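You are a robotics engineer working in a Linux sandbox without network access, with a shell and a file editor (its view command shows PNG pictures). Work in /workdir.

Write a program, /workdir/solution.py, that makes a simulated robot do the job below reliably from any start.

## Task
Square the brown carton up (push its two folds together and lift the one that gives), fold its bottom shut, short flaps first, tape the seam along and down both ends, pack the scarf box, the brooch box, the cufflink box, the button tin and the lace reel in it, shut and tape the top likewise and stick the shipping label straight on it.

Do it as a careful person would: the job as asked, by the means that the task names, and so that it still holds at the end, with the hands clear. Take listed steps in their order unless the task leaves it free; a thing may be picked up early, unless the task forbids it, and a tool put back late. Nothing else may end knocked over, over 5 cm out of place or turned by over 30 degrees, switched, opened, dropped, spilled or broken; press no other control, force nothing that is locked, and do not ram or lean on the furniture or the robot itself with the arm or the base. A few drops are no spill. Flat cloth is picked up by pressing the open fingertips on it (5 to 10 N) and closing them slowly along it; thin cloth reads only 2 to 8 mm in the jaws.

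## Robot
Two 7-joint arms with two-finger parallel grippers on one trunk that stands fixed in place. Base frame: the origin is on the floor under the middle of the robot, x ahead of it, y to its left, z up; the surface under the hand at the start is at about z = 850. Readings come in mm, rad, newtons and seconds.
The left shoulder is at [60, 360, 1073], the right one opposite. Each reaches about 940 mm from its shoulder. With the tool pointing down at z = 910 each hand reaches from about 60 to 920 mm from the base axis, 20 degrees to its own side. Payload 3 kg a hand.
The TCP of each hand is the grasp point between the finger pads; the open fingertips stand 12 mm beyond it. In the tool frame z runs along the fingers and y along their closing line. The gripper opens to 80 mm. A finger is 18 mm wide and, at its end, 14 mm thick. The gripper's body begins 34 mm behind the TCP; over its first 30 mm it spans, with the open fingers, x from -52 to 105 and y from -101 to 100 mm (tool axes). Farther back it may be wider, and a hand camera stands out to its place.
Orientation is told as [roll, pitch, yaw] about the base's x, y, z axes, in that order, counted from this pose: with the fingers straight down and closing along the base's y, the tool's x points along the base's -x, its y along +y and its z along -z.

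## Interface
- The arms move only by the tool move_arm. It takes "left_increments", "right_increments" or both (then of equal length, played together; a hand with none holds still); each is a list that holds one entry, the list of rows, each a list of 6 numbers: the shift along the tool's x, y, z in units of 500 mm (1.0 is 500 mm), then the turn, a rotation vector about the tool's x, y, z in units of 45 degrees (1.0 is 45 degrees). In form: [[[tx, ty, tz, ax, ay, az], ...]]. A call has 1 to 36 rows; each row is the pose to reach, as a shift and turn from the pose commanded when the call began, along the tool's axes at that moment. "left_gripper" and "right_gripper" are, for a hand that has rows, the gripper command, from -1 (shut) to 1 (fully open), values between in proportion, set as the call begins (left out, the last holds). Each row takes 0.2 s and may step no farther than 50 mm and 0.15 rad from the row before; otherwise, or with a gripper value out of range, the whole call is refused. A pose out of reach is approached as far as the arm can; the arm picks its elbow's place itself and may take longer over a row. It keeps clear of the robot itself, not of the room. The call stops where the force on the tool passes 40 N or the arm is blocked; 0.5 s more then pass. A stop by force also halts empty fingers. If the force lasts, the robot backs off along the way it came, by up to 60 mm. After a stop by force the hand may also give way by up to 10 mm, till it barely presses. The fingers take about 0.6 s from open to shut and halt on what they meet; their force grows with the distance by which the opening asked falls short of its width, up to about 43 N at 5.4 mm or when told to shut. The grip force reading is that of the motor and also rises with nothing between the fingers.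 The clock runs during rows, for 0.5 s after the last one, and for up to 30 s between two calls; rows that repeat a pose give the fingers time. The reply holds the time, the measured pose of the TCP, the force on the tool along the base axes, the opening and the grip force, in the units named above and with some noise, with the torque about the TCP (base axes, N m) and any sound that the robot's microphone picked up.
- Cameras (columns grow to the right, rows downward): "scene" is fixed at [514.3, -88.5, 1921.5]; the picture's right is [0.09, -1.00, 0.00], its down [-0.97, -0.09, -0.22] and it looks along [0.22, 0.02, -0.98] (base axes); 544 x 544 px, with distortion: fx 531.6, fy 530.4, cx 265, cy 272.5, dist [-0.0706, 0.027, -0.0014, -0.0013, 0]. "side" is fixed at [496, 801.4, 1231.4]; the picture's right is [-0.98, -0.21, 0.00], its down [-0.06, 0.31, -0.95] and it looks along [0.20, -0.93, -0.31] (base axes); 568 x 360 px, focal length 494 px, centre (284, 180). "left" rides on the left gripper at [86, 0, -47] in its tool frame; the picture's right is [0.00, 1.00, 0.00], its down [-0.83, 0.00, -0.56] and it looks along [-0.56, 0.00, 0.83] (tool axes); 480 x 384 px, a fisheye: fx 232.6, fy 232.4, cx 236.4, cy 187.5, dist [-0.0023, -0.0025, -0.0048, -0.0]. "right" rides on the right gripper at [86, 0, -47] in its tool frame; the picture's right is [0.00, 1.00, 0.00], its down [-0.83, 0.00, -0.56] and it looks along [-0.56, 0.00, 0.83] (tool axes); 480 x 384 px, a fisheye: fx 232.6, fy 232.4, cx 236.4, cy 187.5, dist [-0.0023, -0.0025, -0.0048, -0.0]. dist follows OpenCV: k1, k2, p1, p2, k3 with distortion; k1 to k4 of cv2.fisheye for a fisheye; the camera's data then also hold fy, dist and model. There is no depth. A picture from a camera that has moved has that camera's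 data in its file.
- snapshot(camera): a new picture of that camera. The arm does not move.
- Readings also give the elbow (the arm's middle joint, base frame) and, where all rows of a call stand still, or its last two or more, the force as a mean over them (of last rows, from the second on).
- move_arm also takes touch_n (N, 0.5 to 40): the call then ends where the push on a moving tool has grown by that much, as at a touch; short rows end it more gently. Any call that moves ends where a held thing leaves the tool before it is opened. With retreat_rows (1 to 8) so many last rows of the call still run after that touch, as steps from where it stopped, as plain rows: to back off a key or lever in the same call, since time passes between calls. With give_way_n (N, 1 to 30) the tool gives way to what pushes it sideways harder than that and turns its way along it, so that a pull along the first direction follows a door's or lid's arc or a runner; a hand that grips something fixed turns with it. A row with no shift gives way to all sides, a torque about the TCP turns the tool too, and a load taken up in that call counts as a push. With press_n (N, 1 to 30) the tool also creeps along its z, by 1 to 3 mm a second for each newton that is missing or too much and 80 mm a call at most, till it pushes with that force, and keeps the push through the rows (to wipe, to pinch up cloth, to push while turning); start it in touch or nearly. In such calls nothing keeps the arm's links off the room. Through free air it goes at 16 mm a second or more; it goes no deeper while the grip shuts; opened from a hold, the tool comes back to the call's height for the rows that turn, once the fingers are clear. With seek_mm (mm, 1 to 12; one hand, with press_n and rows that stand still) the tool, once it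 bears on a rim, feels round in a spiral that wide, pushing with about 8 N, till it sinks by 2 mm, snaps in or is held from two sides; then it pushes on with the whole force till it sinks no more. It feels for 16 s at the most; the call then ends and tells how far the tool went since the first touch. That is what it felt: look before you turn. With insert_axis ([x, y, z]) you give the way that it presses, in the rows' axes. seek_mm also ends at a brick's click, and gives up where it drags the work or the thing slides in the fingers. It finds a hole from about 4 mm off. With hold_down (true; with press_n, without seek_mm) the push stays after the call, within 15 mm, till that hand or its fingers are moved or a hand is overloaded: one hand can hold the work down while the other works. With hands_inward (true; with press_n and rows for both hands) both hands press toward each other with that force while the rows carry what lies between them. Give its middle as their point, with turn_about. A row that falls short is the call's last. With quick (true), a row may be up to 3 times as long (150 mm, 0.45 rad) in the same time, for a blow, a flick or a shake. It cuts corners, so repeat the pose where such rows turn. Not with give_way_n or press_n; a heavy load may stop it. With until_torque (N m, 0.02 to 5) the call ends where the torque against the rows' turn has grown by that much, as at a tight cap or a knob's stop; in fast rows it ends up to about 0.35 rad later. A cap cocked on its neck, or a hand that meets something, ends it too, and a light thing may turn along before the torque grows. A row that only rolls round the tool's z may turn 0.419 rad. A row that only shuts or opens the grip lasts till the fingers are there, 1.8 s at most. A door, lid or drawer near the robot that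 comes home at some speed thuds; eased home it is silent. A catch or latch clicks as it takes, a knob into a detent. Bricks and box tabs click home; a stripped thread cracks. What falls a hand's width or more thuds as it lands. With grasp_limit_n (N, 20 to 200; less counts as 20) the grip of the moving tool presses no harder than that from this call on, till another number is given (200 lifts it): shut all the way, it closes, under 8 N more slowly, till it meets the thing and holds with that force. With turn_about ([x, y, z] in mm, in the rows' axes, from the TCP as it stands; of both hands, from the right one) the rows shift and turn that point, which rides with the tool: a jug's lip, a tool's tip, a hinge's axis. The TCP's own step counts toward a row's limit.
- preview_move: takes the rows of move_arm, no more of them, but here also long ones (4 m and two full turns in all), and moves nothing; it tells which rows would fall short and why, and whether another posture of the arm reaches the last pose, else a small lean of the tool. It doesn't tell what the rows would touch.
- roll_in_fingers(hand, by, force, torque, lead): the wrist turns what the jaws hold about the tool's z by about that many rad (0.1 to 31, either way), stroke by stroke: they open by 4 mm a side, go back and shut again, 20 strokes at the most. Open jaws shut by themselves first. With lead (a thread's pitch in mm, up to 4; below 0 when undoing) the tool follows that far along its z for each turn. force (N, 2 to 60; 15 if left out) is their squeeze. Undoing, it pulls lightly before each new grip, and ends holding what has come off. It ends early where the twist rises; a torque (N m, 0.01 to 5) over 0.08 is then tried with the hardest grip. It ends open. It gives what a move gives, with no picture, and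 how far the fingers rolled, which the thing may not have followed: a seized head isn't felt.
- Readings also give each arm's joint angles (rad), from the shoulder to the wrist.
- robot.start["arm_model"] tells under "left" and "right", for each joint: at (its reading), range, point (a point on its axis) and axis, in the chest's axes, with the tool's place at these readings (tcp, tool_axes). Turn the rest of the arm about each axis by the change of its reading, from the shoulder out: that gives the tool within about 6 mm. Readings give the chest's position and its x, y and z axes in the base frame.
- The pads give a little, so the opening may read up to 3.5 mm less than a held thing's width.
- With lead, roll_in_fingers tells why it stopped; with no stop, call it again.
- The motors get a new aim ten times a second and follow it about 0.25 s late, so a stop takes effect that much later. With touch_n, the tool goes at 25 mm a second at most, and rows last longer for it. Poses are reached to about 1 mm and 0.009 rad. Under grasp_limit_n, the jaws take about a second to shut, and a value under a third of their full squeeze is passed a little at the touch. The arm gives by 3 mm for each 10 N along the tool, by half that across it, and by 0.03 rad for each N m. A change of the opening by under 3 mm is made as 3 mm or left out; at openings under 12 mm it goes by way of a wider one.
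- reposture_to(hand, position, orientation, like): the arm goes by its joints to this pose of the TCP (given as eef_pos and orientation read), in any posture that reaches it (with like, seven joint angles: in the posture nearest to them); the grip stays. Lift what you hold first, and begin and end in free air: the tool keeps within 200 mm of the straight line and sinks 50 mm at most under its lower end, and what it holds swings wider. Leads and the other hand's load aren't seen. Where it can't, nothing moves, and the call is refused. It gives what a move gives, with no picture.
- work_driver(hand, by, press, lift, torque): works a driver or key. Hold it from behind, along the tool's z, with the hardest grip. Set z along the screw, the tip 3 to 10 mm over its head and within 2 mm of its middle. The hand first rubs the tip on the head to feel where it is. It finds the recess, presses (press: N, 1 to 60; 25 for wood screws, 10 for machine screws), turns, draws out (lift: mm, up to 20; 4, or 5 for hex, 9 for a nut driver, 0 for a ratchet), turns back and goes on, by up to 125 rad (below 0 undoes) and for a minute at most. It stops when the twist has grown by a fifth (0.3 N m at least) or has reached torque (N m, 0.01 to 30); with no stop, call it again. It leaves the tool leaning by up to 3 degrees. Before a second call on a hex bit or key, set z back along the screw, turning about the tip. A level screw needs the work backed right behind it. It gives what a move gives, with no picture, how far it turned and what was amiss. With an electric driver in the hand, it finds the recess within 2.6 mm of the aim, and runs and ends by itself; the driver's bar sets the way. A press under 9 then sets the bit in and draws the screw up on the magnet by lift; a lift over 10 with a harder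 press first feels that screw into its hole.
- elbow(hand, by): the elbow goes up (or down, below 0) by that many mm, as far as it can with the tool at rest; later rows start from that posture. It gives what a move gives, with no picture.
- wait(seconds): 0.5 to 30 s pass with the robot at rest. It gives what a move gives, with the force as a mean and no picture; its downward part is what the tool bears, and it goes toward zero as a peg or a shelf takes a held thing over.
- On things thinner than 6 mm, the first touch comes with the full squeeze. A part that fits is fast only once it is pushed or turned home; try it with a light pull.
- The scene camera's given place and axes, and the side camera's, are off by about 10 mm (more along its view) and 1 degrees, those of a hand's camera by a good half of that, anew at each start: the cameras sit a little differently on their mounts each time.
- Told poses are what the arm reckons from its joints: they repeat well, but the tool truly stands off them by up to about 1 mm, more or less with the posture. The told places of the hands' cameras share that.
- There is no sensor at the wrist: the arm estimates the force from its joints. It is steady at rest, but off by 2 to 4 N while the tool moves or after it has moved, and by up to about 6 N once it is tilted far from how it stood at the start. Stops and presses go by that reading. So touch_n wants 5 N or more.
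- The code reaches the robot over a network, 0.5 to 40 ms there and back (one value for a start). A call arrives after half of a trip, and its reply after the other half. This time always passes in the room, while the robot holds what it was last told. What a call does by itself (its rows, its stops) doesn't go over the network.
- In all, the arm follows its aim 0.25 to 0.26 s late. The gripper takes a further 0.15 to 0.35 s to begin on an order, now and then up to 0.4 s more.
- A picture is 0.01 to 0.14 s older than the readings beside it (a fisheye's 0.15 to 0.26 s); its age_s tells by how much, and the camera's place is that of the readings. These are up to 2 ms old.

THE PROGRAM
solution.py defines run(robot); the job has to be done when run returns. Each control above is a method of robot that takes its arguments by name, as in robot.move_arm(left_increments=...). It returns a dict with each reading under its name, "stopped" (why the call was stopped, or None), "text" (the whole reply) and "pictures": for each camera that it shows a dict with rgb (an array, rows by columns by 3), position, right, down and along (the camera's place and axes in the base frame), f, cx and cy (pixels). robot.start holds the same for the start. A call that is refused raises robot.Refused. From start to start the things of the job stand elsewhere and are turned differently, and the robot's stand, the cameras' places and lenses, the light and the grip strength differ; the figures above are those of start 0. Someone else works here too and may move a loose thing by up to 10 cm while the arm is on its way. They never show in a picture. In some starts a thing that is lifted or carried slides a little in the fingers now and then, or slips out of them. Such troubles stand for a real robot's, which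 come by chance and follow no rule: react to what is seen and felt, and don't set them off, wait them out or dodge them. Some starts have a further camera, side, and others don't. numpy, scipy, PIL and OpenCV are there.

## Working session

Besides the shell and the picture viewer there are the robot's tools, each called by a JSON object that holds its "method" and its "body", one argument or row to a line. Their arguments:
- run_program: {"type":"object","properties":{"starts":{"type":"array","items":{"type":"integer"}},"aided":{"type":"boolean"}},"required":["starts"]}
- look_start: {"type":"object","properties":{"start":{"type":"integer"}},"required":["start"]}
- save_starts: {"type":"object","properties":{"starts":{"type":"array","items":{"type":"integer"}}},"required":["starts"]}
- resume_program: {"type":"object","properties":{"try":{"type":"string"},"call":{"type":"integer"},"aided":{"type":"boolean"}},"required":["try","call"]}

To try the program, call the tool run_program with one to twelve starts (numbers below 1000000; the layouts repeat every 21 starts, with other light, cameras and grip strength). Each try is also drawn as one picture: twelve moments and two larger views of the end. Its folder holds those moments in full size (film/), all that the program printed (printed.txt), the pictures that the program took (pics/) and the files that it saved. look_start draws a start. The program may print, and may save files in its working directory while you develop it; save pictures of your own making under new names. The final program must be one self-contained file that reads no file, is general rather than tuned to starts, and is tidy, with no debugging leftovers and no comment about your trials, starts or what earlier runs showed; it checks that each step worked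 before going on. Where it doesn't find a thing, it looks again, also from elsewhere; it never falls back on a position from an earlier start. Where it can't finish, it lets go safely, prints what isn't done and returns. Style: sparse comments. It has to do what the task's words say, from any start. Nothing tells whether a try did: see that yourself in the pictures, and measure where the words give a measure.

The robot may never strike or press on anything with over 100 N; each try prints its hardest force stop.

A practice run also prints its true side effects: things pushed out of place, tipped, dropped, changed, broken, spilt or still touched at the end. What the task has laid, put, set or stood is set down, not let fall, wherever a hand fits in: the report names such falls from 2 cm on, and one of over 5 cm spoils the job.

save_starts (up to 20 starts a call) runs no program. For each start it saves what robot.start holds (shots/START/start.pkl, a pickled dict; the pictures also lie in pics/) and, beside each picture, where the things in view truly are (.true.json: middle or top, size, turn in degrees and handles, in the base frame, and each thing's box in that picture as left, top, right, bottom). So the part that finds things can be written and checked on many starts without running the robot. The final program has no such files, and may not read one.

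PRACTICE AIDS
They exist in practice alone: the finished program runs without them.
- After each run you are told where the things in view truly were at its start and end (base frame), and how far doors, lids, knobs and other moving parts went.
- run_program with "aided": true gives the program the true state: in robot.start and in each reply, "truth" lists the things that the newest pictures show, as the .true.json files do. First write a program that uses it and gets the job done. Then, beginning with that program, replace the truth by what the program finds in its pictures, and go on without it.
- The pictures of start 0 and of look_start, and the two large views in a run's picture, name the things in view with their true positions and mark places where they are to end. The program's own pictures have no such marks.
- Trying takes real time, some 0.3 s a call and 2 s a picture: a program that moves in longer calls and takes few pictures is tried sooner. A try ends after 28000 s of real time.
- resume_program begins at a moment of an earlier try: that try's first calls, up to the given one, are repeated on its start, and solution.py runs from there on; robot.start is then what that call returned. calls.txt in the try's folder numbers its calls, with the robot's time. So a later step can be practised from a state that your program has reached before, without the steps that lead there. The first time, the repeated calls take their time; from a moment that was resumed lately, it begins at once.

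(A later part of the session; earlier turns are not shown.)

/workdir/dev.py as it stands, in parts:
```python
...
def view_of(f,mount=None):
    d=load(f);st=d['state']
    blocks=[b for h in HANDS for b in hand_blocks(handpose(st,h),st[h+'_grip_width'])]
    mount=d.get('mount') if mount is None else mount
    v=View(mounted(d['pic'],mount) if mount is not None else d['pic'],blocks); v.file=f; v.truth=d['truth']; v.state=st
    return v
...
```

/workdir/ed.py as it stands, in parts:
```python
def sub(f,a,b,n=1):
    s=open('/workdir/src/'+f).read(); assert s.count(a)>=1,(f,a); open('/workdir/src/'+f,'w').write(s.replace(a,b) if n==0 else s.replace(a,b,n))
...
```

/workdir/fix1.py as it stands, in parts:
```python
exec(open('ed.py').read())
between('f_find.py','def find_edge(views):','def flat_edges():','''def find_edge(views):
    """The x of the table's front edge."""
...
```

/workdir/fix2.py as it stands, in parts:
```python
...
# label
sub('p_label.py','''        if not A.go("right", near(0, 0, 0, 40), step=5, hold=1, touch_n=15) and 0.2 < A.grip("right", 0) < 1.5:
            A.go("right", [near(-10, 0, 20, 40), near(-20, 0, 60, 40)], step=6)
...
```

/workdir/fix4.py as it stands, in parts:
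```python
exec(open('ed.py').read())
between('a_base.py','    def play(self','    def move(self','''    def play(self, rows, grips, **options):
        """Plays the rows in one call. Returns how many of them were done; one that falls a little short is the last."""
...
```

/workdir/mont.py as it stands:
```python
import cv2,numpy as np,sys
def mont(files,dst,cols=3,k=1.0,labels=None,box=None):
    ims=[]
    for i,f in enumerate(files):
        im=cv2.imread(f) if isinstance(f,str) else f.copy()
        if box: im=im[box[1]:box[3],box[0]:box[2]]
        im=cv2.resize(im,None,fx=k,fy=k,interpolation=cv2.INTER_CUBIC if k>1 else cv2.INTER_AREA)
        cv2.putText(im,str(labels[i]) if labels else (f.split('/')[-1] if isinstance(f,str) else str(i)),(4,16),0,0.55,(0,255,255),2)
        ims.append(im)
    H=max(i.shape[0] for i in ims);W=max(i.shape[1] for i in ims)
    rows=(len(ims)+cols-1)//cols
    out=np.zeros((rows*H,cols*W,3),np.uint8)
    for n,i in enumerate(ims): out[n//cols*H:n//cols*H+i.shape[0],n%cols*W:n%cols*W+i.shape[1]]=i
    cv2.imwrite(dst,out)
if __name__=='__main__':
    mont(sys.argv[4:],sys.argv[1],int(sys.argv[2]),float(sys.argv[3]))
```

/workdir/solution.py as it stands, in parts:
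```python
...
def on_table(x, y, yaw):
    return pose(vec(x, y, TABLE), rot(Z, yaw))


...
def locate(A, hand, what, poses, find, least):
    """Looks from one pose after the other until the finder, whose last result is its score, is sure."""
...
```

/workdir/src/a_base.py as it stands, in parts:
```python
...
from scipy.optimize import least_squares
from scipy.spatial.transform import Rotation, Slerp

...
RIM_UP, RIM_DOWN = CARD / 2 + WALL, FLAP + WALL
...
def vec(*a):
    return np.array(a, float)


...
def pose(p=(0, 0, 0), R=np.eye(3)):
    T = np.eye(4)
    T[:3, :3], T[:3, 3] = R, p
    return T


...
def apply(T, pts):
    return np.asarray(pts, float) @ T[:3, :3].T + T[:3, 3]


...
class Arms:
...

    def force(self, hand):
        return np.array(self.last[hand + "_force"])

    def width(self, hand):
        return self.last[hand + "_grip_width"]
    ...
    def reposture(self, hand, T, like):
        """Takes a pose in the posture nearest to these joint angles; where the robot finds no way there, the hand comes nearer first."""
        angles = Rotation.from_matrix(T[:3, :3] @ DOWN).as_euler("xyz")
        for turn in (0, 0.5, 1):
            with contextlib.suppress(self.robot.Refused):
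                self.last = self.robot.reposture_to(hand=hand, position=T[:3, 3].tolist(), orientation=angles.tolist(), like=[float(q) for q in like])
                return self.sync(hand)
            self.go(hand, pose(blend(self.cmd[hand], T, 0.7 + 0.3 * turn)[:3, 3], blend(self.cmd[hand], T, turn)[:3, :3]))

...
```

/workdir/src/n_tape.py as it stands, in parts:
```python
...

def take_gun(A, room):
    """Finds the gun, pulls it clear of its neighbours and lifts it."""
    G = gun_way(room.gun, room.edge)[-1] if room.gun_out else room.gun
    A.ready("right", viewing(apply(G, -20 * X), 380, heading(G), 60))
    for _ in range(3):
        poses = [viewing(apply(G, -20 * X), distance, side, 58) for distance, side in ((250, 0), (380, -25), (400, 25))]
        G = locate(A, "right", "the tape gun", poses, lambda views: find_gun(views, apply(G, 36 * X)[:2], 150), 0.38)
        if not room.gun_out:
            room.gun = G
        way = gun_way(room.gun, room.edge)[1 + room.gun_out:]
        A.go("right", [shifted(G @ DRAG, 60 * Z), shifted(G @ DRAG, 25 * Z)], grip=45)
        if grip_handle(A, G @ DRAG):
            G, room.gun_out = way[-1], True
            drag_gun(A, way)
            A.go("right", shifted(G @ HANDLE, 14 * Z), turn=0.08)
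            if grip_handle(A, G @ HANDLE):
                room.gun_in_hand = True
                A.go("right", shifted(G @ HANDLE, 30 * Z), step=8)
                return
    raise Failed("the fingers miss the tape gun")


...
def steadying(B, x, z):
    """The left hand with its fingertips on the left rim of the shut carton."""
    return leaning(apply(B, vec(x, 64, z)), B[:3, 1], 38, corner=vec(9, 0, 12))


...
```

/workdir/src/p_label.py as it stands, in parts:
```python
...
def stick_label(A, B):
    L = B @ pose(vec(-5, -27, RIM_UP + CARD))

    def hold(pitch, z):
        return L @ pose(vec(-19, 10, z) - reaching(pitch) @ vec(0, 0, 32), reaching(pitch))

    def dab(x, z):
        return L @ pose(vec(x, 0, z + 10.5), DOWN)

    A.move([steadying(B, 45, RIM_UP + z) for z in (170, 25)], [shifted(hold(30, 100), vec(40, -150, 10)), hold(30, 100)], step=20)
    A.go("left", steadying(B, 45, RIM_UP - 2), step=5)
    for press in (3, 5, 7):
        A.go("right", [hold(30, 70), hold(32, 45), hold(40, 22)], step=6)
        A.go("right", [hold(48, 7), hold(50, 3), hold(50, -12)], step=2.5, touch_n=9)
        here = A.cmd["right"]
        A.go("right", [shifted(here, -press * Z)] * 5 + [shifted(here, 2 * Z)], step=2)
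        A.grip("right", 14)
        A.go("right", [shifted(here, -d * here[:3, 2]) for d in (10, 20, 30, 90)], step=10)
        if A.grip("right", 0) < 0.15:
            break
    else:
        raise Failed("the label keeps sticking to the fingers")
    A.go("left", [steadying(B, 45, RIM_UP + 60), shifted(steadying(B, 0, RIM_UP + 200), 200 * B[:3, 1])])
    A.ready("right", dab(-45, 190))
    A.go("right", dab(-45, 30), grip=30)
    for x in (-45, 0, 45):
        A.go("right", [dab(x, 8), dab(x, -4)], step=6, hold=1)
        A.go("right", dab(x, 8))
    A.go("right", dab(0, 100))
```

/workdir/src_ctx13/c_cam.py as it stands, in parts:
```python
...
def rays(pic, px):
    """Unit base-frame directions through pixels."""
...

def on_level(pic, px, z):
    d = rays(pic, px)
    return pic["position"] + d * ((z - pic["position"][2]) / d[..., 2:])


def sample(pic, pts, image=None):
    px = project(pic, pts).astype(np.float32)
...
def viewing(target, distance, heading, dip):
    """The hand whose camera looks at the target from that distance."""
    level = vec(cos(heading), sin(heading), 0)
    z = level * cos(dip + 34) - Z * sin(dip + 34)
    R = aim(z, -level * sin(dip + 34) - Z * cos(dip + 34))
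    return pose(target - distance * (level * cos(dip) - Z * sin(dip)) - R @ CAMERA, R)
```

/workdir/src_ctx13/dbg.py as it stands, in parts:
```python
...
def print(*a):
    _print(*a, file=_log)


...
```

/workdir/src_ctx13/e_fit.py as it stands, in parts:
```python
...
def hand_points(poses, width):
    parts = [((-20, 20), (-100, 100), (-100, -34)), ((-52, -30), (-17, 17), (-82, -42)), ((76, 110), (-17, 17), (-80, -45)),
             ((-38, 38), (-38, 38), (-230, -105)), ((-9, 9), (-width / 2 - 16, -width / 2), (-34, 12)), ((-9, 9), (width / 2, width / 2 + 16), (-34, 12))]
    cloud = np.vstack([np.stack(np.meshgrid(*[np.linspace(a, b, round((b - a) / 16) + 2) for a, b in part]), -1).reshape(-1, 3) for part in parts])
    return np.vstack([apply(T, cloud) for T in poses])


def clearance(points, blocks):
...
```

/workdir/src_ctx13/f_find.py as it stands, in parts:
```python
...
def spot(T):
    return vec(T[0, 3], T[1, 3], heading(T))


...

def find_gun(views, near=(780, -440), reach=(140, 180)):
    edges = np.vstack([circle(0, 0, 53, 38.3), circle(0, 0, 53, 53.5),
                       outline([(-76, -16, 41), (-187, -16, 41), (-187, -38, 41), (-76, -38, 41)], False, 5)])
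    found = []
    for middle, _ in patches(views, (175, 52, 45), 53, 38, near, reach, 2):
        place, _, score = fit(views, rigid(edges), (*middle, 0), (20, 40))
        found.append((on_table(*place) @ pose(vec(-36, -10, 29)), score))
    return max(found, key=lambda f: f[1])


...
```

```bash
cd /workdir && cat src/dbg.py; cat lg.py mk.py ed.py
```

```text
import pickle, time, traceback, re, json
np.set_printoptions(precision=1, suppress=True, linewidth=200)
_n = [0]
_log = open("log.txt", "w", buffering=1)
_log2 = open("replies.txt", "w", buffering=1)
_print = print


def print(*a):
    _print(*a, file=_log)


def keep(A, camera, name=None):
    r = A.robot.snapshot(camera=camera)
    pic = r["pictures"][camera]
    _n[0] += 1
    name = f"p{_n[0]:02d}_{name or camera}"
    A.truth = r.get("truth")
    if A.truth is not None: A.last["truth"] = A.truth
    pickle.dump({"pic": pic, "truth": r.get("truth"), "mount": A.mount.get(camera), "state": {k: v for k, v in A.last.items() if k != "pictures"}}, open(name + ".pkl", "wb"))
    cv2.imwrite(name + ".png", pic["rgb"][:, :, ::-1])
    return pic


Arms.picture = keep
USE_TRUTH = False
FIRST, LAST, STATE = 0, 99, None


def true_carton(A, B, rim):
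    F, a = true_front(A)
    if F is None: return None
    T = truth(A); C = true_box(A); flipped = C[2, 2] < 0
    yaw = heading(C); back = abs(wrap(yaw - heading(B))) > 90
    shear = a if flipped else 180 - a
    e = "b" if flipped else "t"
    order = ["left", "right"][::-1 if back else 1] + ["front", "back"][::-1 if back != flipped else 1]
    flaps = [T.get(f"c {n} {e}", {}).get("now", np.nan) for n in order]
    M = on_table(*C[:2, 3], yaw + 180 * back) @ pose(vec(75 * cos(shear), 75 * sin(shear) - 75, 0))
    return M, vec(shear, *flaps)


def err(name, T, dyaw=0):
    t = [t for t in _A.truth or [] if t["name"] == name]
    if not t or T is None: return None
    e = spot(inv(on_table(*t[0]["centre"][:2], t[0]["yaw"] + dyaw)) @ T); e[2] = wrap(e[2], 180)
    return e


def spy(name, show):
    f = globals()[name]

    def g(*a, **k):
        t0 = time.process_time()
        r = f(*a, **k)
        try: print(f"SEEN p{_n[0]} {name[5:]}", *show(a, r), "cpu %.1f" % (time.process_time() - t0))
        except Exception as e: print("SEEN", name, "?", repr(e))
        return r
    globals()[name] = g


def show_carton(a, r):
    t = true_carton(_A, r[0], a[2])
    pickle.dump((len(a[0]), r[0], a[2], r[1]), open(f"p{_n[0]:02d}.fit", "wb"))
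    return [spot(r[0]), r[1].round().astype(int), "score %.2f" % r[2], *(["err", spot(inv(t[0]) @ r[0]), (r[1] - t[1]).round()] if t else [])]


def show_tube(a, r):
    F0, s = true_front(_A)
    return [spot(r[0]), "%.0f score %.2f" % r[1:], *(["err", spot(inv(flat(_A)) @ r[0]), round(r[1] - s)] if F0 is not None else [])]


spy("find_carton", show_carton)
spy("find_tube", show_tube)
spy("find_edge", lambda a, r: ["%.0f score %.2f" % r])
spy("find_mat", lambda a, r: [r[0][:, :2].round().ravel(), "score %.2f" % r[1]])
spy("find_flat", lambda a, r: [spot(r[0]), "err", err("brown carton", r[0]), "score %.2f" % r[1]])
spy("find_gun", lambda a, r: [spot(r[0]), "err", err("red tape gun", r[0]), "score %.2f" % r[1]])
spy("find_label", lambda a, r: [spot(r[0]), "err", err("shipping label", r[0], 90), "score %.2f" % r[1]])
spy("find_thing", lambda a, r: [a[1], None if r[0] is None else spot(r[0]), "err", err(a[1], r[0]), "score %.2f" % r[1]])


spy("stays", lambda a, r: [a[1], r])
spy("tape_share", lambda a, r: ["%.2f" % r])
_tape = tape
ENDS = False


def tape(A, room, rim):
    _tape(A, room, rim)
    if not ENDS: return
    B = room.carton
    try:
        A.look("right", viewing(apply(B, vec(-END, 0, rim - 40)), 190, heading(B) + 50, 38))
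        A.go("right", viewing(apply(B, (rim - 10) * Z), 300, heading(B) + 65, 50))
        A.look("right", viewing(apply(B, vec(END, 0, rim - 40)), 170, heading(B) + 110, 68))
    except Failed as e: print("ENDS", e); A.look("right")
    pickle.dump((B, rim), open(f"p{_n[0]:02d}.ends", "wb"))
    A.go("right", viewing(apply(B, (rim - 10) * Z), 300, heading(B) + 65, 50))


class Spy:
    """Logs every call of the robot."""

    def __init__(self, robot):
        self.robot, self.n = robot, 0

    def __getattr__(self, name):
        f = getattr(self.robot, name)
        if name in ("start", "Refused"): return f

        def g(**k):
            self.n += 1
            frames = [fr for fr in traceback.extract_stack() if fr.filename == traceback.extract_stack()[-1].filename]
            where = [fr for fr in frames if fr.name not in ("g", "play", "move", "<dictcomp>", "go", "grip", "look", "ready", "reposture", "keep", "by_flaps", "roll", "<listcomp>", "<lambda>", "set_elbow", "locate", "seen_again")][-1]
            r = f(**k)
            if name != "snapshot": log_reply(self.n, where, name, k, r)
            return r
        return g


def log_reply(n, where, name, k, r):
    s = f"#{n} {r['clock']:.0f}s {where.name}:{where.lineno}" + ("" if name == "move_arm" else " " + name)
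    for h in HANDS:
        F = np.array(r[h + "_force"])
        if h + "_increments" in k or k.get("hand") == h or np.linalg.norm(F) > 6:
            s += f" |{h[0]} {np.round(r[h + '_eef_pos']).astype(int)} F{F.round().astype(int)} w{r[h + '_grip_width']:.1f}"
            if h + "_gripper" in k and r[h + "_grasp_force"] > 3: s += f" g{r[h + '_grasp_force']:.0f}"
            if name != "move_arm": s += f" q{np.array(r[h + '_joint angles'])}"
    for line in r["text"].split("\n"):
        if not line.startswith(("stops so far", "clock", "left_", "right_", "chest", "right joints", "left joints")): s += " // " + line[:130]
    if r.get("truth"): s += " ::" + brief(types.SimpleNamespace(last=r))
    print(re.sub(r"\[ +", "[", re.sub(" +", " ", s)))
    _log2.write(json.dumps({"n": n, "where": f"{where.name}:{where.lineno}", **{a: b for a, b in r.items() if a != "pictures"}}, default=lambda x: np.asarray(x).tolist()) + "\n")


def brief(A):
    T = truth(A); B = true_box(A)
    s = f" W{true_front(A)[1]:.0f}"
    for e in "bt":
        v = [f"{T[f'c {n} {e}']['now']:.0f}" if f"c {n} {e}" in T else "-" for n in ("left", "right", "front", "back")]
        if set(v) - {"-", "90"}: s += f" {e}[" + " ".join(v) + "]"
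    if B is not None:
        s += f" at {B[:3,3].round().astype(int)} {math.degrees(math.atan2(B[1,0],B[0,0])):.0f}"
        if abs(B[2, 2]) < 0.9995: s += f" v{(B[:3,2]*100).round().astype(int)}"
    return s


def main(A):
    global _room
    room = types.SimpleNamespace(gun_out=False, gun_in_hand=False)
    first = FIRST if A.last["clock"] > 1 else 0
    if first:
        A.mount, room, A.cmd = pickle.loads(STATE)
    vars(room).setdefault("gun_out", False)
    _room = room
    for i, step in enumerate(STEPS.values()):
        if first <= i <= LAST:
            pickle.dump((A.mount, room, A.cmd), open(f"state{i}.bin", "wb"))
            print(f"=== {i} {step.__name__} t={A.last['clock']:.1f}")
            step(A, room)
            if i == 0: print("ROOM flat", spot(room.flat), "work", spot(room.work))
    pickle.dump((A.mount, room, A.cmd), open(f"state{LAST + 1}.bin", "wb"))
    print(f"=== end t={A.last['clock']:.1f}")


def truth(A):
    return {t["name"].replace("brown carton", "c").replace("bottom", "b").replace("top", "t").replace(" flap", ""): t for t in (A.last.get("truth") or [])}


def say(A):
    print(A.joints("left"), A.joints("right"))


def true_front(A):
    """Front wall frame (u, v, w) and shear angle."""
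    T = truth(A)
    W = [v["now"] if "back" not in k else 180 - v["now"] for k, v in T.items() if k.endswith("wall") and "now" in v]
    a = W[0] if W else 90.0
    e = vec(math.cos(math.radians(a)), 0, math.sin(math.radians(a))); n = vec(e[2], 0, -e[0]); h = vec(0, 0, 1.75)
    M, P = [], []
    def add(k, f, m):
        if k in T and f in T[k]: M.append(m); P.append(T[k][f])
    add("c", "centre", vec(0, 0, 0)); add("c inside", "top", vec(0, -44, 76.75))
    add("c right wall", "pivot", 110*X + h); add("c back wall", "pivot", 110*X + h + 150*e); add("c left wall", "pivot", -110*X + h + 150*e)
    for s, k in ((1, "t"), (-1, "b")):
        add("c front " + k, "pivot", s*50.7*Y); add("c back " + k, "pivot", s*50.7*Y + 2*h + 150*e)
        add("c right " + k, "pivot", s*46.6*Y + 110*X + h + 75*e + 1.75*n); add("c left " + k, "pivot", s*46.6*Y - 110*X + h + 75*e - 1.75*n)
    if len(M) < 3: return None, a
    M, P = np.array(M), np.array(P, float)
    R = Rotation.align_vectors(P - P.mean(0), M - M.mean(0))[0].as_matrix()
    return pose(P.mean(0) - R @ M.mean(0), R), a


def true_box(A):
    F, a = true_front(A)
    if F is None: return None
    return pose(apply(F, vec(75*math.cos(math.radians(a)), 0, 1.75 + 75*math.sin(math.radians(a)))), F[:3, :3] @ np.column_stack([X, -Z, Y]))


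def box(A):
    T = true_box(A)
    yaw = wrap(math.degrees(math.atan2(T[1, 0], T[0, 0])), 180)
    return pose(vec(*T[:2, 3], 850), rot(Z, yaw))


def flat(A):
    F0 = true_front(A)[0]
    return pose(vec(*F0[:2, 3], 850), rot(Z, math.degrees(math.atan2(F0[1, 0], F0[0, 0]))))


def run(robot):
    if "arm_model" not in robot.start:
        robot.start["arm_model"] = MODEL
    global _A
    A = _A = Arms(Spy(robot))
    A.truth = None
    try:
        main(A)
    except (Failed, robot.Refused) as e:
        print("FAILED", [f"{f.name}:{f.lineno}" for f in traceback.extract_tb(e.__traceback__)][1:-1], str(e)[:400])
        print(A.joints("left"), A.joints("right"))
        for cam in ("left", "right", "scene"): keep(A, cam)
        let_go(A, _room)
"""lg.py RUN [-a] [from to] : short (or whole) log of the runs that match."""
import sys,re,glob
a=sys.argv[1:]; full='-a' in a; a=[x for x in a if x!='-a']
for d in sorted(glob.glob(f'/workdir/runs/{a[0]}*')):
    print('#####',d.split('/')[-1])
    L=open(d+'/log.txt').read().split('\n'); n=0
    fail=next((i for i,l in enumerate(L) if l.startswith('FAILED')),None)
    for i,l in enumerate(L):
        m=re.match(r'#(\d+)',l)
        if m: n=int(m.group(1))
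        if len(a)==2 and not re.search(a[1],l): continue
        if len(a)>2 and not int(a[1])<=n<=int(a[2]): continue
        if m and not full and len(a)==1:
            F=[abs(int(x)) for f in re.findall(r'F\[([^\]]*)\]',l) for x in f.split()]
            if not ('//' in re.sub(r'// heard: (rip|snap|, )+','',l) or max(F+[0])>19 or (fail and fail-4<=i)): continue
        print(re.sub(r'\[ +','[',re.sub(' +',' ',l))[:260])
"""mk.py RUN STEP LAST [exp files]: builds a solution that goes on at that step of the run, and tells the call."""
import sys,re,subprocess,glob
run,first,last=sys.argv[1],int(sys.argv[2]),int(sys.argv[3])
d=glob.glob(f'/workdir/runs/{run}*')[0]
open('/tmp/state.py','w').write(f"\nFIRST, LAST, STATE = {first}, {last}, {open(f'{d}/state{first}.bin','rb').read()!r}\n")
subprocess.run(['/workdir/build.sh','/tmp/state.py']+sys.argv[4:])
m=re.search(rf'=== ({first} \w+|end) t=([\d.]+)',open(d+'/log.txt').read())
calls=[l.split() for l in open(d+'/calls.txt') if l[0].isdigit()]
print(d.split('/')[-1],'t',m.group(2),[c for c in calls if abs(float(c[1])-float(m.group(2)))<0.11])
def sub(f,a,b,n=1):
    s=open('/workdir/src/'+f).read(); assert s.count(a)>=1,(f,a); open('/workdir/src/'+f,'w').write(s.replace(a,b) if n==0 else s.replace(a,b,n))
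def between(f,a,b,new):
    s=open('/workdir/src/'+f).read(); i=s.index(a); j=s.index(b,i) if b else len(s); open('/workdir/src/'+f,'w').write(s[:i]+new+s[j:])
```

```bash
cd /workdir && cp -r src src_ctx14 && ls runs | tail -15 && python3 lg.py 080_start49 'stick_label' | cut -c1-200 && python3 lg.py 080_start42 'stick_label' | cut -c1-200 | head -12
```

```text
078_start52
078_start56
079_start44
080_start38
080_start41
080_start42
080_start45
080_start48
080_start49
080_start50
080_start51
080_start53
080_start54
080_start55
080_start57
##### 080_start49
#402 814s stick_label:1325 |l [723 18 993] F[0 3 0] w80.1 |r [615 -46 1072] F[-1 0 1] w0.4 :: W90 at [667 -38 902] 170
#403 816s stick_label:1326 |l [724 18 969] F[-3 5 8] w80.1 :: W90 at [667 -38 902] 170
#404 819s stick_label:1328 |l [724 18 969] F[-3 4 8] w80.1 |r [618 -46 999] F[-1 1 2] w0.4 :: W90 at [667 -38 902] 170
#405 822s stick_label:1329 |r [622 -47 979] F[1 0 1] w0.4 // stopped in row 12 (right hand): the force on the tool changed by as much as was asked; the commanded pose now lies on the row's li :: W90 a
#406 824s stick_label:1331 |r [622 -46 980] F[1 0 0] w0.4 :: W90 at [666 -39 902] 170
#407 826s stick_label:1332 |r [622 -46 980] F[0 0 1] w14.3 :: W90 at [666 -39 903] 170
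#408 828s stick_label:1333 |r [565 -38 1046] F[0 0 0] w14.3 :: W90 at [651 -40 903] 166
#409 830s stick_label:1334 |r [565 -37 1047] F[0 0 0] w0.0 g23 :: W90 at [651 -40 903] 166
#410 833s stick_label:1338 |l [714 222 1168] F[0 3 0] w80.1 :: W90 at [651 -40 902] 166
#411 834s stick_label:1339 |r [566 -38 1160] F[0 0 0] w0.0 :: W90 at [651 -40 902] 166
#412 837s stick_label:1339 reposture_to |r [614 -56 1158] F[-1 0 0] w0.0 q[0. 0.3 0.6 1.5 -0.1 1.4 0.8] :: W90 at [651 -41 902] 166
#413 838s stick_label:1340 |r [614 -56 997] F[0 0 1] w29.9 :: W90 at [651 -40 902] 166
#414 840s stick_label:1342 |r [614 -56 968] F[0 -1 10] w30.1 :: W90 at [651 -40 902] 166
#415 841s stick_label:1343 |r [613 -56 974] F[0 0 -1] w29.9 :: W90 at [651 -40 902] 166
#416 844s stick_label:1342 |r [658 -64 968] F[-4 -2 10] w30.4 :: W90 at [651 -40 902] 166
#417 844s stick_label:1343 |r [658 -64 974] F[0 0 -1] w29.9 :: W90 at [651 -40 902] 166
#418 847s stick_label:1342 |r [702 -72 968] F[-3 -1 10] w29.9 :: W90 at [651 -40 902] 166
#419 848s stick_label:1343 |r [702 -72 975] F[0 0 0] w29.9 :: W90 at [651 -40 902] 166
#420 849s stick_label:1344 |r [658 -64 1066] F[0 0 -1] w29.9 :: W90 at [651 -40 902] 166
##### 080_start42
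#391 812s stick_label:1325 |l [725 -7 993] F[-1 -1 3] w80.0 |r [616 -72 1073] F[1 0 1] w0.2 :: W89 at [673 -63 903] 170
#392 814s stick_label:1326 |l [726 -6 970] F[-2 1 10] w80.0 :: W89 at [673 -63 903] 170
#393 817s stick_label:1328 |l [726 -6 970] F[-2 2 10] w79.8 |r [620 -72 999] F[1 2 -2] w0.2 :: W89 at [673 -63 903] 170
#394 820s stick_label:1329 |r [623 -72 986] F[1 0 0] w0.2 // stopped in row 9 (right hand): the force on the tool changed by as much as was asked; the commanded pose now lies on the row's lin :: W89 a
#395 822s stick_label:1331 |r [623 -72 988] F[0 1 -1] w0.2 :: W89 at [673 -63 903] 170
#396 824s stick_label:1332 |r [623 -72 988] F[0 1 -1] w14.3 :: W89 at [673 -63 903] 170
#397 826s stick_label:1333 |r [566 -62 1054] F[3 1 -1] w14.3 :: W89 at [672 -63 903] 170
#398 828s stick_label:1334 |r [566 -62 1054] F[3 1 -1] w0.0 g31 :: W89 at [672 -63 903] 170
#399 830s stick_label:1338 |l [712 198 1167] F[-2 -1 4] w80.0 :: W89 at [671 -63 903] 170
#400 831s stick_label:1339 |r [567 -64 1160] F[1 1 -2] w0.0 :: W89 at [671 -63 902] 170
#401 834s stick_label:1339 reposture_to |r [616 -82 1157] F[0 1 0] w0.0 q[0. 0.2 0.5 1.6 -0.1 1.4 0.7] :: W89 at [671 -63 902] 170
```

```bash
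cd /workdir && python3 lg.py 080_start45 | cut -c1-240 | tail -40; cat runs/080_start45*/printed.txt | head -20; ls runs/080_start45*
```

```text
##### 080_start45
=== 0 survey t=0.0
SEEN p10 edge 552 score 0.41 cpu 0.8
SEEN p10 label [938.3 -436.4 -7. ] err [0.1 1.6 -0. ] score 0.67 cpu 0.5
SEEN p10 thing scarf box [783. 150. 48.1] err [0.1 1.4 0.1] score 0.31 cpu 1.3
SEEN p10 thing brooch box [751. 243. 47.7] err [0. 0. -0.3] score 0.36 cpu 0.6
SEEN p10 thing button tin [689.5 298.5 0. ] err [0. 0.7 -48. ] score 0.39 cpu 0.3
SEEN p10 mat [749. 51. 877. 192. 690. 361. 563. 221.] score 0.42 cpu 1.0
SEEN p10 flat [682.2 -114.3 -94.2] err [-0.8 1.2 0.8] score 0.41 cpu 1.2
SEEN p10 thing cufflink box [688.5 172. 47.2] err [-1.7 1.9 -0.8] score 0.25 cpu 0.5
SEEN p10 gun [730.5 -507.4 7.1] err None score 0.53 cpu 1.0
SEEN p10 thing lace reel [626. 227. 0.] err [-0.7 0.7 -48. ] score 0.48 cpu 0.3
ROOM flat [700. -108.7 -90. ] work [672. -78.7 -11. ]
=== 1 open_carton t=15.1
#19 28s slide_flat:714 |r [675 -214 875] F[0 -1 0] w79.9 // stopped in row 4 (right hand): the force on the tool changed by as much as was asked; the commanded pose now lies on the row's lin :: W2 b[- -0 0 0] t[0 - 0 0] at [676 -190 856] -9
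SEEN p11 flat [698.1 -110.4 -90.7] err [-0.6 0.1 0.3] score 0.43 cpu 0.4
SEEN p13 tube [697.1 -120.3 -90.2] 53 score 0.34 err [1.5 -1.1 0.5] 1 cpu 1.0
SEEN p15 carton [672.7 -78.9 14.8] [59 2 -3 0 0] score 0.28 err [1.2 -1.1 -0.4] [-1. 2. -3. -0. -0.] cpu 1.3
=== 2 shut_bottom t=139.2
SEEN p16 carton [670.8 -81.2 -11.2] [85 60 62 -7 -35] score 0.40 err [1.4 0.4 0.3] [-1. -0. -0. -4. -2.] cpu 0.5
SEEN p17 carton [680.4 -77.6 -6.2] [87 90 90 94 86] score 0.42 err [3.6 1. 0.4] [-2. 0. 0. 4. -4.] cpu 0.2
=== 3 tape_bottom t=243.5
SEEN p18 gun [729.8 -508. 7.4] err [1.8 -0.2 0.4] score 0.49 cpu 0.2
#131 272s tape_seam:1071 |l [588 -63 1049] F[2 2 7] w47.0 |r [776 -208 1247] F[0 1 2] w0.0 // heard: thud // stopped in row 29 (right hand): the held thing left the tool; the commanded pose is now the measured one :: W89 b[90 90 87 86] t[0 
SEEN p19 gun [831. -306.7 -39.4] err None score 0.13 cpu 0.2
#135 280s take_gun:990 |l [587 -64 1049] F[2 2 6] w47.0 |r [541 -395 1151] F[1 1 0] w79.9 :: W89 b[90 90 87 86] t[0 - 4 -] at [675 -78 977] -7
SEEN p20 gun [842.8 -267.6 -31.5] err None score 0.13 cpu 0.2
#137 282s take_gun:990 |l [587 -64 1049] F[3 2 7] w47.0 |r [532 -499 1168] F[2 2 0] w79.9 :: W89 b[90 90 87 86] t[0 - 4 -] at [675 -78 977] -7
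SEEN p21 gun [844. -253.3 -35.1] err None score 0.15 cpu 0.2
FAILED ['main:1684', 'tape_bottom:1446', 'tape:1613', 'tape:1438', 'with_gun:1011', 'take_gun:990'] the tape gun isn't to be seen
[-0.5 0.9 1.5 2. -1.7 1.1 1.4] [0. -0.2 -0.3 2. -0.1 1.3 -0.7]
#142 284s let_go:1505 |l [587 -64 1049] F[3 2 7] w47.0 |r [532 -498 1168] F[2 2 0] w79.9 :: W89 b[90 90 87 86] t[0 - 4 -] at [675 -78 977] -7
#143 288s let_go:1508 |l [587 -64 1049] F[3 2 6] w47.0 |r [520 -300 1170] F[2 0 0] w79.9 :: W89 b[90 90 87 86] t[0 - 4 -] at [675 -78 977] -7
#144 290s let_go:1505 |l [587 -65 1052] F[1 1 8] w71.4 :: W89 b[89 89 81 81] t[0 - 2 -] at [675 -77 976] -7
#145 297s let_go:1508 |l [520 249 1168] F[0 -2 1] w72.2 :: W89 b[88 88 52 52] t[-0 - 1 -] at [658 -75 976] -9

calls.txt
film
film.png
log.txt
p01_left.pkl
p01_left.png
p02_right.pkl
p02_right.png
p03_left.pkl
p03_left.png
p04_right.pkl
p04_right.png
p05_left.pkl
p05_left.png
p06_right.pkl
p06_right.png
p07_left.pkl
p07_left.png
p08_right.pkl
p08_right.png
p09_left.pkl
p09_left.png
p10_right.pkl
p10_right.png
p11_right.pkl
p11_right.png
p12_left.pkl
p12_left.png
p13_right.pkl
p13_right.png
p14_left.pkl
p14_left.png
p15.fit
p15_right.pkl
p15_right.png
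p16.fit
p16_right.pkl
p16_right.png
p17.fit
p17_right.pkl
p17_right.png
p18_right.pkl
p18_right.png
p19_right.pkl
p19_right.png
p20_right.pkl
p20_right.png
p21_right.pkl
p21_right.png
p22_left.pkl
p22_left.png
p23_right.pkl
p23_right.png
p24_scene.pkl
p24_scene.png
pics
printed.txt
replies.txt
solution.py
state0.bin
state1.bin
state2.bin
state3.bin
```

```bash
cd /workdir && python3 - <<'E'
exec(open('ed.py').read())
sub('a_base.py','from scipy.spatial.transform import Rotation, Slerp','from scipy.spatial.transform import Rotation')
sub('c_cam.py','''def on_level(pic, px, z):
    d = rays(pic, px)
    return pic["position"] + d * ((z - pic["position"][2]) / d[..., 2:])


''','')
sub('dbg.py','def keep(A, camera','''def on_level(pic, px, z):
    d = rays(pic, px)
    return pic["position"] + d * ((z - pic["position"][2]) / d[..., 2:])


def keep(A, camera''')
sub('p_label.py','steadying(B, 45, RIM_UP - 2)','steadying(B, 45, RIM_UP - 4)')
sub('f_find.py','def find_gun(views, near=(780, -440), reach=(140, 180)):','def find_gun(views, near=(780, -440), reach=(140, 180), turn=40):')
sub('f_find.py','(*middle, 0), (20, 40))\n        found.append((on_table(*place) @ pose(vec(-36','(*middle, 0), (20, turn))\n        found.append((on_table(*place) @ pose(vec(-36')
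sub('n_tape.py','''        poses = [viewing(apply(G, -20 * X), distance, side, 58) for distance, side in ((250, 0), (380, -25), (400, 25))]
        G = locate(A, "right", "the tape gun", poses, lambda views: find_gun(views, apply(G, 36 * X)[:2], 150), 0.38)
''','''        G = see_gun(A, G)
''')
sub('n_tape.py','def take_gun(A, room):','''def see_gun(A, near):
    poses = [viewing(apply(near, -20 * X), distance, side, 58) for distance, side in ((250, 0), (380, -25), (400, 25))]
    spreads = iter(((150, 40), (250, 100), (350, 180)))
    return locate(A, "right", "the tape gun", poses, lambda views: find_gun(views, apply(near, 36 * X)[:2], *next(spreads)), 0.38)


def take_gun(A, room):''')
E
cat > final.sh <<'E'
#!/bin/bash
cd /workdir; cat src/[a-z]_*.py > solution.py; python3 -m py_compile solution.py
E
chmod +x final.sh; ./final.sh; python3 - <<'E'
import ast,re
s=open('/workdir/solution.py').read()
t=ast.parse(s)
names=[]
for n in ast.walk(t):
    if isinstance(n,(ast.FunctionDef,ast.ClassDef)): names.append(n.name)
for n in t.body:
    if isinstance(n,ast.Assign):
        for x in ast.walk(n.targets[0]):
            if isinstance(x,ast.Name): names.append(x.id)
    if isinstance(n,(ast.Import,ast.ImportFrom)):
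        names+= [a.asname or a.name for a in n.names]
for n in names:
    c=len(re.findall(r'\b'+n+r'\b',s))
    if c<2: print('unused',n)
print(len(s.split('\n')), max(map(len,s.split('\n'))), sum(len(l)>140 for l in s.split('\n')))
E
python3 -m pyflakes solution.py 2>&1 | head; cat dev.py | head -50
```

```text
unused run
unused force
1522 189 11
python3.13: No module named pyflakes
import glob,pickle,json,sys
for _f in sorted(glob.glob("/workdir/src/[a-z]_*.py")): exec(compile(open(_f).read(),_f,"exec"))
np.set_printoptions(precision=2, suppress=True, linewidth=200)
def start(i): return pickle.load(open(f'/workdir/shots/{i}/start.pkl','rb'))
def true(i):
    T={}
    for f in glob.glob(f'/workdir/shots/{i}/pics/*.true.json'):
        for t in json.load(open(f))['things']: T[t['name']]=t
    return T
S0=start(0)
CH={h:Chain(S0,h) for h in HANDS}
def load(f): return pickle.load(open(f,'rb'))
def iks(h,T,n=30,seed=0):
    rng=np.random.default_rng(seed);c=CH[h];out=[]
    for k in range(n):
        q0=c.zero if k==0 else rng.uniform(c.low,c.high)
        q,e=c.solve(T,q0,rounds=100)
        if e<1: out.append(q)
    return out
def pk(f): return load(f)['pic']
def tri(obs):
    A=np.zeros((3,3));b=np.zeros(3);L=[]
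    for pic,px in obs:
        d=rays(pic,np.array(px,float));M=np.eye(3)-np.outer(d,d);A+=M;b+=M@pic['position'];L.append((M,pic['position']))
    p=np.linalg.solve(A,b)
    return p,[round(float(np.linalg.norm(M@(p-c))),1) for M,c in L]
def gridded(pic,T,xs,ys,k=4,step=10):
    X_=np.arange(xs[0],xs[1],1/k);Y_=np.arange(ys[1],ys[0],-1/k)
    im=plan_view(pic,T,X_,Y_)[:,:,::-1].copy()
    ov=im.copy()
    for x in range(int(np.ceil(xs[0]/step)*step),xs[1],step):
        c=int((x-xs[0])*k);cv2.line(ov,(c,0),(c,im.shape[0]),(255,255,0),1)
    for y in range(int(np.ceil(ys[0]/step)*step),ys[1],step):
        c=int((ys[1]-y)*k);cv2.line(ov,(0,c),(im.shape[1],c),(255,255,0),1)
    im=cv2.addWeighted(im,.75,ov,.25,0)
    for x in range(int(np.ceil(xs[0]/step/2)*step*2),xs[1],step*2): cv2.putText(im,str(x),(int((x-xs[0])*k)-12,im.shape[0]-4),0,.4,(0,255,255),1)
    for y in range(int(np.ceil(ys[0]/step/2)*step*2),ys[1],step*2): cv2.putText(im,str(y),(0,int((ys[1]-y)*k)+4),0,.4,(0,255,255),1)
    return im
from mont import mont
for _c in CH.values(): _c.low[3]=0.47
def track(h,path,q,margin=0.05):
    out=[];worst=0
    for T in path:
        q,e=CH[h].solve(T,q,margin);out.append(q);worst=max(worst,e)
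    return np.array(out),worst
def dense(way,step=25,turn=0.15):
    out=[way[0]]
    for a,b in zip(way,way[1:]):
        d,t=gap(a,b);n=max(1,int(max(d/step,t/turn))+1);out+=[blend(a,b,(k+1)/n) for k in range(n)]
    return out
```

```bash
cd /workdir && sed -i 's/^from mont import mont/from mont import mont\ndef on_level(pic, px, z):\n    d = rays(pic, px)\n    return pic["position"] + d * ((z - pic["position"][2]) \/ d[..., 2:])/' dev.py && grep -n "def view_of" -A8 dev.py && cat > t50.py <<'E'
from dev import *
import time
d=glob.glob('runs/080_start45*')[0]
for p,sp in ((19,(150,40)),(20,(250,100)),(21,(350,180))):
    v=view_of(f'{d}/p{p}_right.pkl'); t=time.time()
    G,s=find_gun([v],(700,-440),*sp); print(p,spot(G),s,time.time()-t)
for r in ('080_start42','080_start53','080_start49'):
    d=glob.glob(f'runs/{r}*')[0]
    for l in open(d+'/log.txt'):
        if l.startswith('SEEN') and ' gun ' in l and not l.startswith('SEEN p10 '):
            v=view_of(f'{d}/{l.split()[1]}_right.pkl'); G,s=find_gun([v],(700,-440),350,180); print(l.strip(),'|',spot(G),round(s,2))
E
python3 t50.py; python3 mont.py v/a.png 3 1 runs/080_start45*/p19_right.png runs/080_start45*/p21_right.png runs/080_start45*/p24_scene.png
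```

```text
77:def view_of(f,mount=None):
78-    d=load(f);st=d['state']
79-    blocks=[b for h in HANDS for b in hand_blocks(handpose(st,h),st[h+'_grip_width'])]
80-    mount=d.get('mount') if mount is None else mount
81-    v=View(mounted(d['pic'],mount) if mount is not None else d['pic'],blocks); v.file=f; v.truth=d['truth']; v.state=st
82-    return v
83-def survey_views(d):
84-    M=load('/workdir/mounts.pkl')
85-    return {h:[view_of(f,M[d,h]) for f in sorted(glob.glob(f'{d}/p*_{h}.pkl'))[:5]] for h in HANDS}
19 [ 826.06 -304.84  -42.  ] 0.13267917468630033 0.22935247421264648
20 [ 538.99 -229.29  -85.96] 0.17348328816522027 0.40064263343811035
21 [ 876.23 -112.27  112.91] 0.2306403412538416 0.5479025840759277
SEEN p18 gun [ 751.6 -545.7    0.3] err [ 0.6 -1.7  0.3] score 0.55 cpu 0.2 | [ 751.55 -545.69    0.3 ] 0.55
SEEN p42 gun [ 751.1 -545.8    0.5] err None score 0.56 cpu 0.3 | [ 751.11 -545.88    0.6 ] 0.55
SEEN p18 gun [ 752.6 -445.3    0.5] err [ 1.6 -1.3  0.5] score 0.51 cpu 0.3 | [ 752.58 -445.28    0.45] 0.51
SEEN p19 gun [ 628.6 -405.5    3.2] err [ 1.6 -0.6  0.2] score 0.50 cpu 0.3 | [ 628.61 -405.47    3.16] 0.5
SEEN p45 gun [ 754.1 -444.2    0.3] err None score 0.49 cpu 0.3 | [ 754.03 -444.09    0.15] 0.49
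SEEN p18 gun [ 752.9 -445.8   -0.3] err [ 1.9 -0.8 -0.3] score 0.52 cpu 0.2 | [ 752.95 -445.81   -0.3 ] 0.52
SEEN p43 gun [ 757.7 -446.3   -1.1] err None score 0.53 cpu 0.3 | [ 757.82 -446.34   -1.05] 0.53
```

View /workdir/v/a.png

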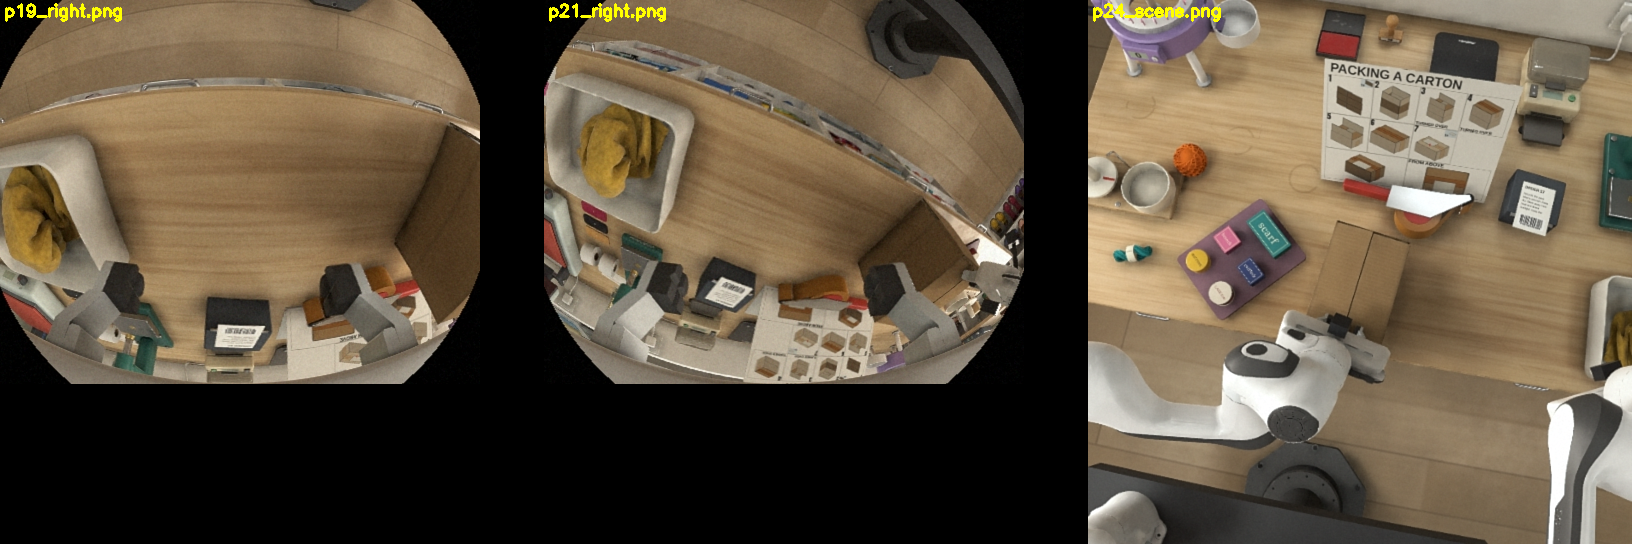

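```bash
cd /workdir && grep -n "\.force(" src/*.py exp/*.py | head -3; awk 'length>135{print FILENAME":"FNR": "length}' src/[a-z]_*.py
```

```text
exp/e19.py:40:        print(tag, "roller", p, "F", A.force("right") @ B[:3, :3], "L", A.force("left") @ B[:3, :3], "box", b[:2, 3], [l for l in A.last["text"].split("\n") if "heard" in l])
exp/e22.py:10:        A.go("left", at(0, -5), step=5, hold=1); a = true_box(A); f = A.force("left") @ B[:3, :3]
exp/e22.py:11:        A.go("left", at(15, -5), step=3, hold=1); b = true_box(A); g = A.force("left") @ B[:3, :3]
src/a_base.py:189: 137
src/a_base.py:193: 150
src/e_fit.py:21: 154
src/e_fit.py:22: 147
src/e_fit.py:127: 154
src/f_find.py:94: 140
src/f_find.py:121: 136
src/f_find.py:127: 189
src/f_find.py:145: 152
src/m_steps.py:60: 139
src/m_steps.py:108: 136
src/m_steps.py:118: 140
src/m_steps.py:158: 136
src/m_steps.py:247: 139
src/n_tape.py:84: 138
src/n_tape.py:121: 164
src/n_tape.py:138: 145
src/o_pack.py:56: 146
src/o_pack.py:62: 141
src/p_label.py:13: 136
src/r_job.py:130: 157
```

```bash
cd /workdir && python3 - <<'E'
exec(open('ed.py').read())
sub('a_base.py','''    def force(self, hand):
        return np.array(self.last[hand + "_force"])

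''','')
sub('a_base.py','''        """Takes a pose in the posture nearest to these joint angles; where the robot finds no way there, the hand comes nearer first."""''','''        """Takes a pose in the posture nearest to these joint angles; if there is no way there, the hand comes nearer first."""''')
sub('a_base.py','''position=T[:3, 3].tolist(), orientation=angles.tolist(), like=[float(q) for q in like])''','''position=T[:3, 3].tolist(), orientation=angles.tolist(),
                                                    like=[float(q) for q in like])''')
sub('e_fit.py','''             ((-38, 38), (-38, 38), (-230, -105)), ((-9, 9), (-width / 2 - 16, -width / 2), (-34, 12)), ((-9, 9), (width / 2, width / 2 + 16), (-34, 12))]
    cloud = np.vstack([np.stack(np.meshgrid(*[np.linspace(a, b, round((b - a) / 16) + 2) for a, b in part]), -1).reshape(-1, 3) for part in parts])
''','''             ((-38, 38), (-38, 38), (-230, -105)),
             ((-9, 9), (-width / 2 - 16, -width / 2), (-34, 12)), ((-9, 9), (width / 2, width / 2 + 16), (-34, 12))]
    grids = [np.meshgrid(*[np.linspace(a, b, round((b - a) / 16) + 2) for a, b in part]) for part in parts]
    cloud = np.vstack([np.stack(grid, -1).reshape(-1, 3) for grid in grids])
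''')
E
sed -n 125,131p src/e_fit.py; sed -n '94p;121p;127p;145p' src/f_find.py; sed -n '60p;108p;118p;158p;247p' src/m_steps.py; sed -n '84p;121p;138p' src/n_tape.py; sed -n '56p;62p' src/o_pack.py; sed -n 13p src/p_label.py; sed -n 130p src/r_job.py; awk 'length>132{print FILENAME":"FNR": "length}' src/[a-z]_*.py
```

```text
                total += view.scores(points, np.stack([c * dx - s * dy, s * dx + c * dy, dz + 0 * c], -1), blur).sum(1)
        return total

    def variants(i, by, count):
        return [np.where(np.arange(len(shape)) == i, a, shape) for a in np.unique(np.clip(shape[i] + by * np.arange(-count, count + 1), low[i], high[i]))]

    first = step = max(4.0, min(9.0, reach[0] / 6))
        return rigid(np.vstack([circle(0, 0, top, x), circle(0, 0, base, x, 14)]), block(pose(), (-22, 22), (-22, 22), (base - 1, top - 1)))
    """The standing carton about its middle, x along it. Its upper flaps (near, far, left, right) are folded inwards by these angles."""
        panels += [(side @ pose(sunk * Z), length, rim - 2 * sunk), (turned(side @ pose((rim - sunk) * Z), apply(side, vec(0, CARD / 2, rim - sunk)), side[:3, 0], angle), length - 5, FLAP)]
    place, shape, score = fit(views, lambda a: carton(RIM_DOWN, 180 - a, 0, 0, 0, 0, frame=lying @ skewed(180 - a)), spot(near), (25, 10), (50,), (45,))
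    A.move([left(-115, 12), left(-135, 40), left(-160, 270)], [right(215, 140, 40), right(250, 170, 40), right(280, 280)], step=15, hold=2)
    A.move(*zip(*[(flap_grip(T, rim, 1, xs[0], a), flap_grip(T, rim, -1, xs[1], b)) for T, a, b in plan]), step=20, turn=0.1, **options)
    A.go("left", [flap_grip(goal, RIM_UP, 1, 0, -42, radius=105), shifted(flap_grip(goal, RIM_UP, 1, 0, -30, radius=130), 20 * Z)], step=20)
    A.move(*zip(*[(flap_grip(B, RIM_DOWN, 1, 0, f), flap_grip(B, RIM_DOWN, -1, x, f, a)) for f, a in plan]), step=12, turn=0.08, hold=3)
    seen = watch(A, B, rim, (88, 50, 50, -2, -33), (10, 35, 35, 6, 15), (0, 40, 40, -90, -90), "the carton with its short flaps folded in")
    """The hand that holds the roller at x, z of the carton, the gun's handle raised by the slope. Weak jaws press harder with a twist."""
    A.go("right", [shifted(here, vec(-60, 0, 200)), shifted(blend(here, over, 0.5), vec(-40, -60, 150)), shifted(over, vec(-30, -80, 20)), over], step=25, turn=0.1)
    A.go("right", [shifted(rolling(B, -END - 50, top - 20, 45), -80 * side), shifted(rolling(B, -END - 50, top + 60, 60), -200 * side)], step=20)
    """Of the ways to grip a thing, one that the arm reaches well and that keeps it off the rest. Returns the hand and the thing's width in it."""
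        cost = abs(wound(grip) - 100) + 2 * roll**2 + 80 * max(0, 10 - clearance(points, walls)) + 40 * max(0, 3 - clearance(points, others))
    A.ready("right", near(-130, 0, 220), A.chain["right"].solve(near(-130, 0, 220), (-1.1, 0.95, 1.5, 1.8, -2, 0.6, -0.5), held=[1])[0])
    L = locate(A, "right", "the label on the carton", from_the_right(B, RIM_UP), lambda views: find_label(views, B[:2, 3], 60, RIM_UP + 2, heading(B)), 0.45)
src/a_base.py:137: 134
src/e_fit.py:92: 135
src/e_fit.py:129: 154
src/f_find.py:94: 140
src/f_find.py:121: 136
src/f_find.py:127: 189
src/f_find.py:145: 152
src/m_steps.py:60: 139
src/m_steps.py:108: 136
src/m_steps.py:115: 133
src/m_steps.py:118: 140
src/m_steps.py:158: 136
src/m_steps.py:247: 139
src/n_tape.py:84: 138
src/n_tape.py:121: 164
src/n_tape.py:138: 145
src/o_pack.py:56: 146
src/o_pack.py:62: 141
src/p_label.py:13: 136
src/r_job.py:130: 157
```

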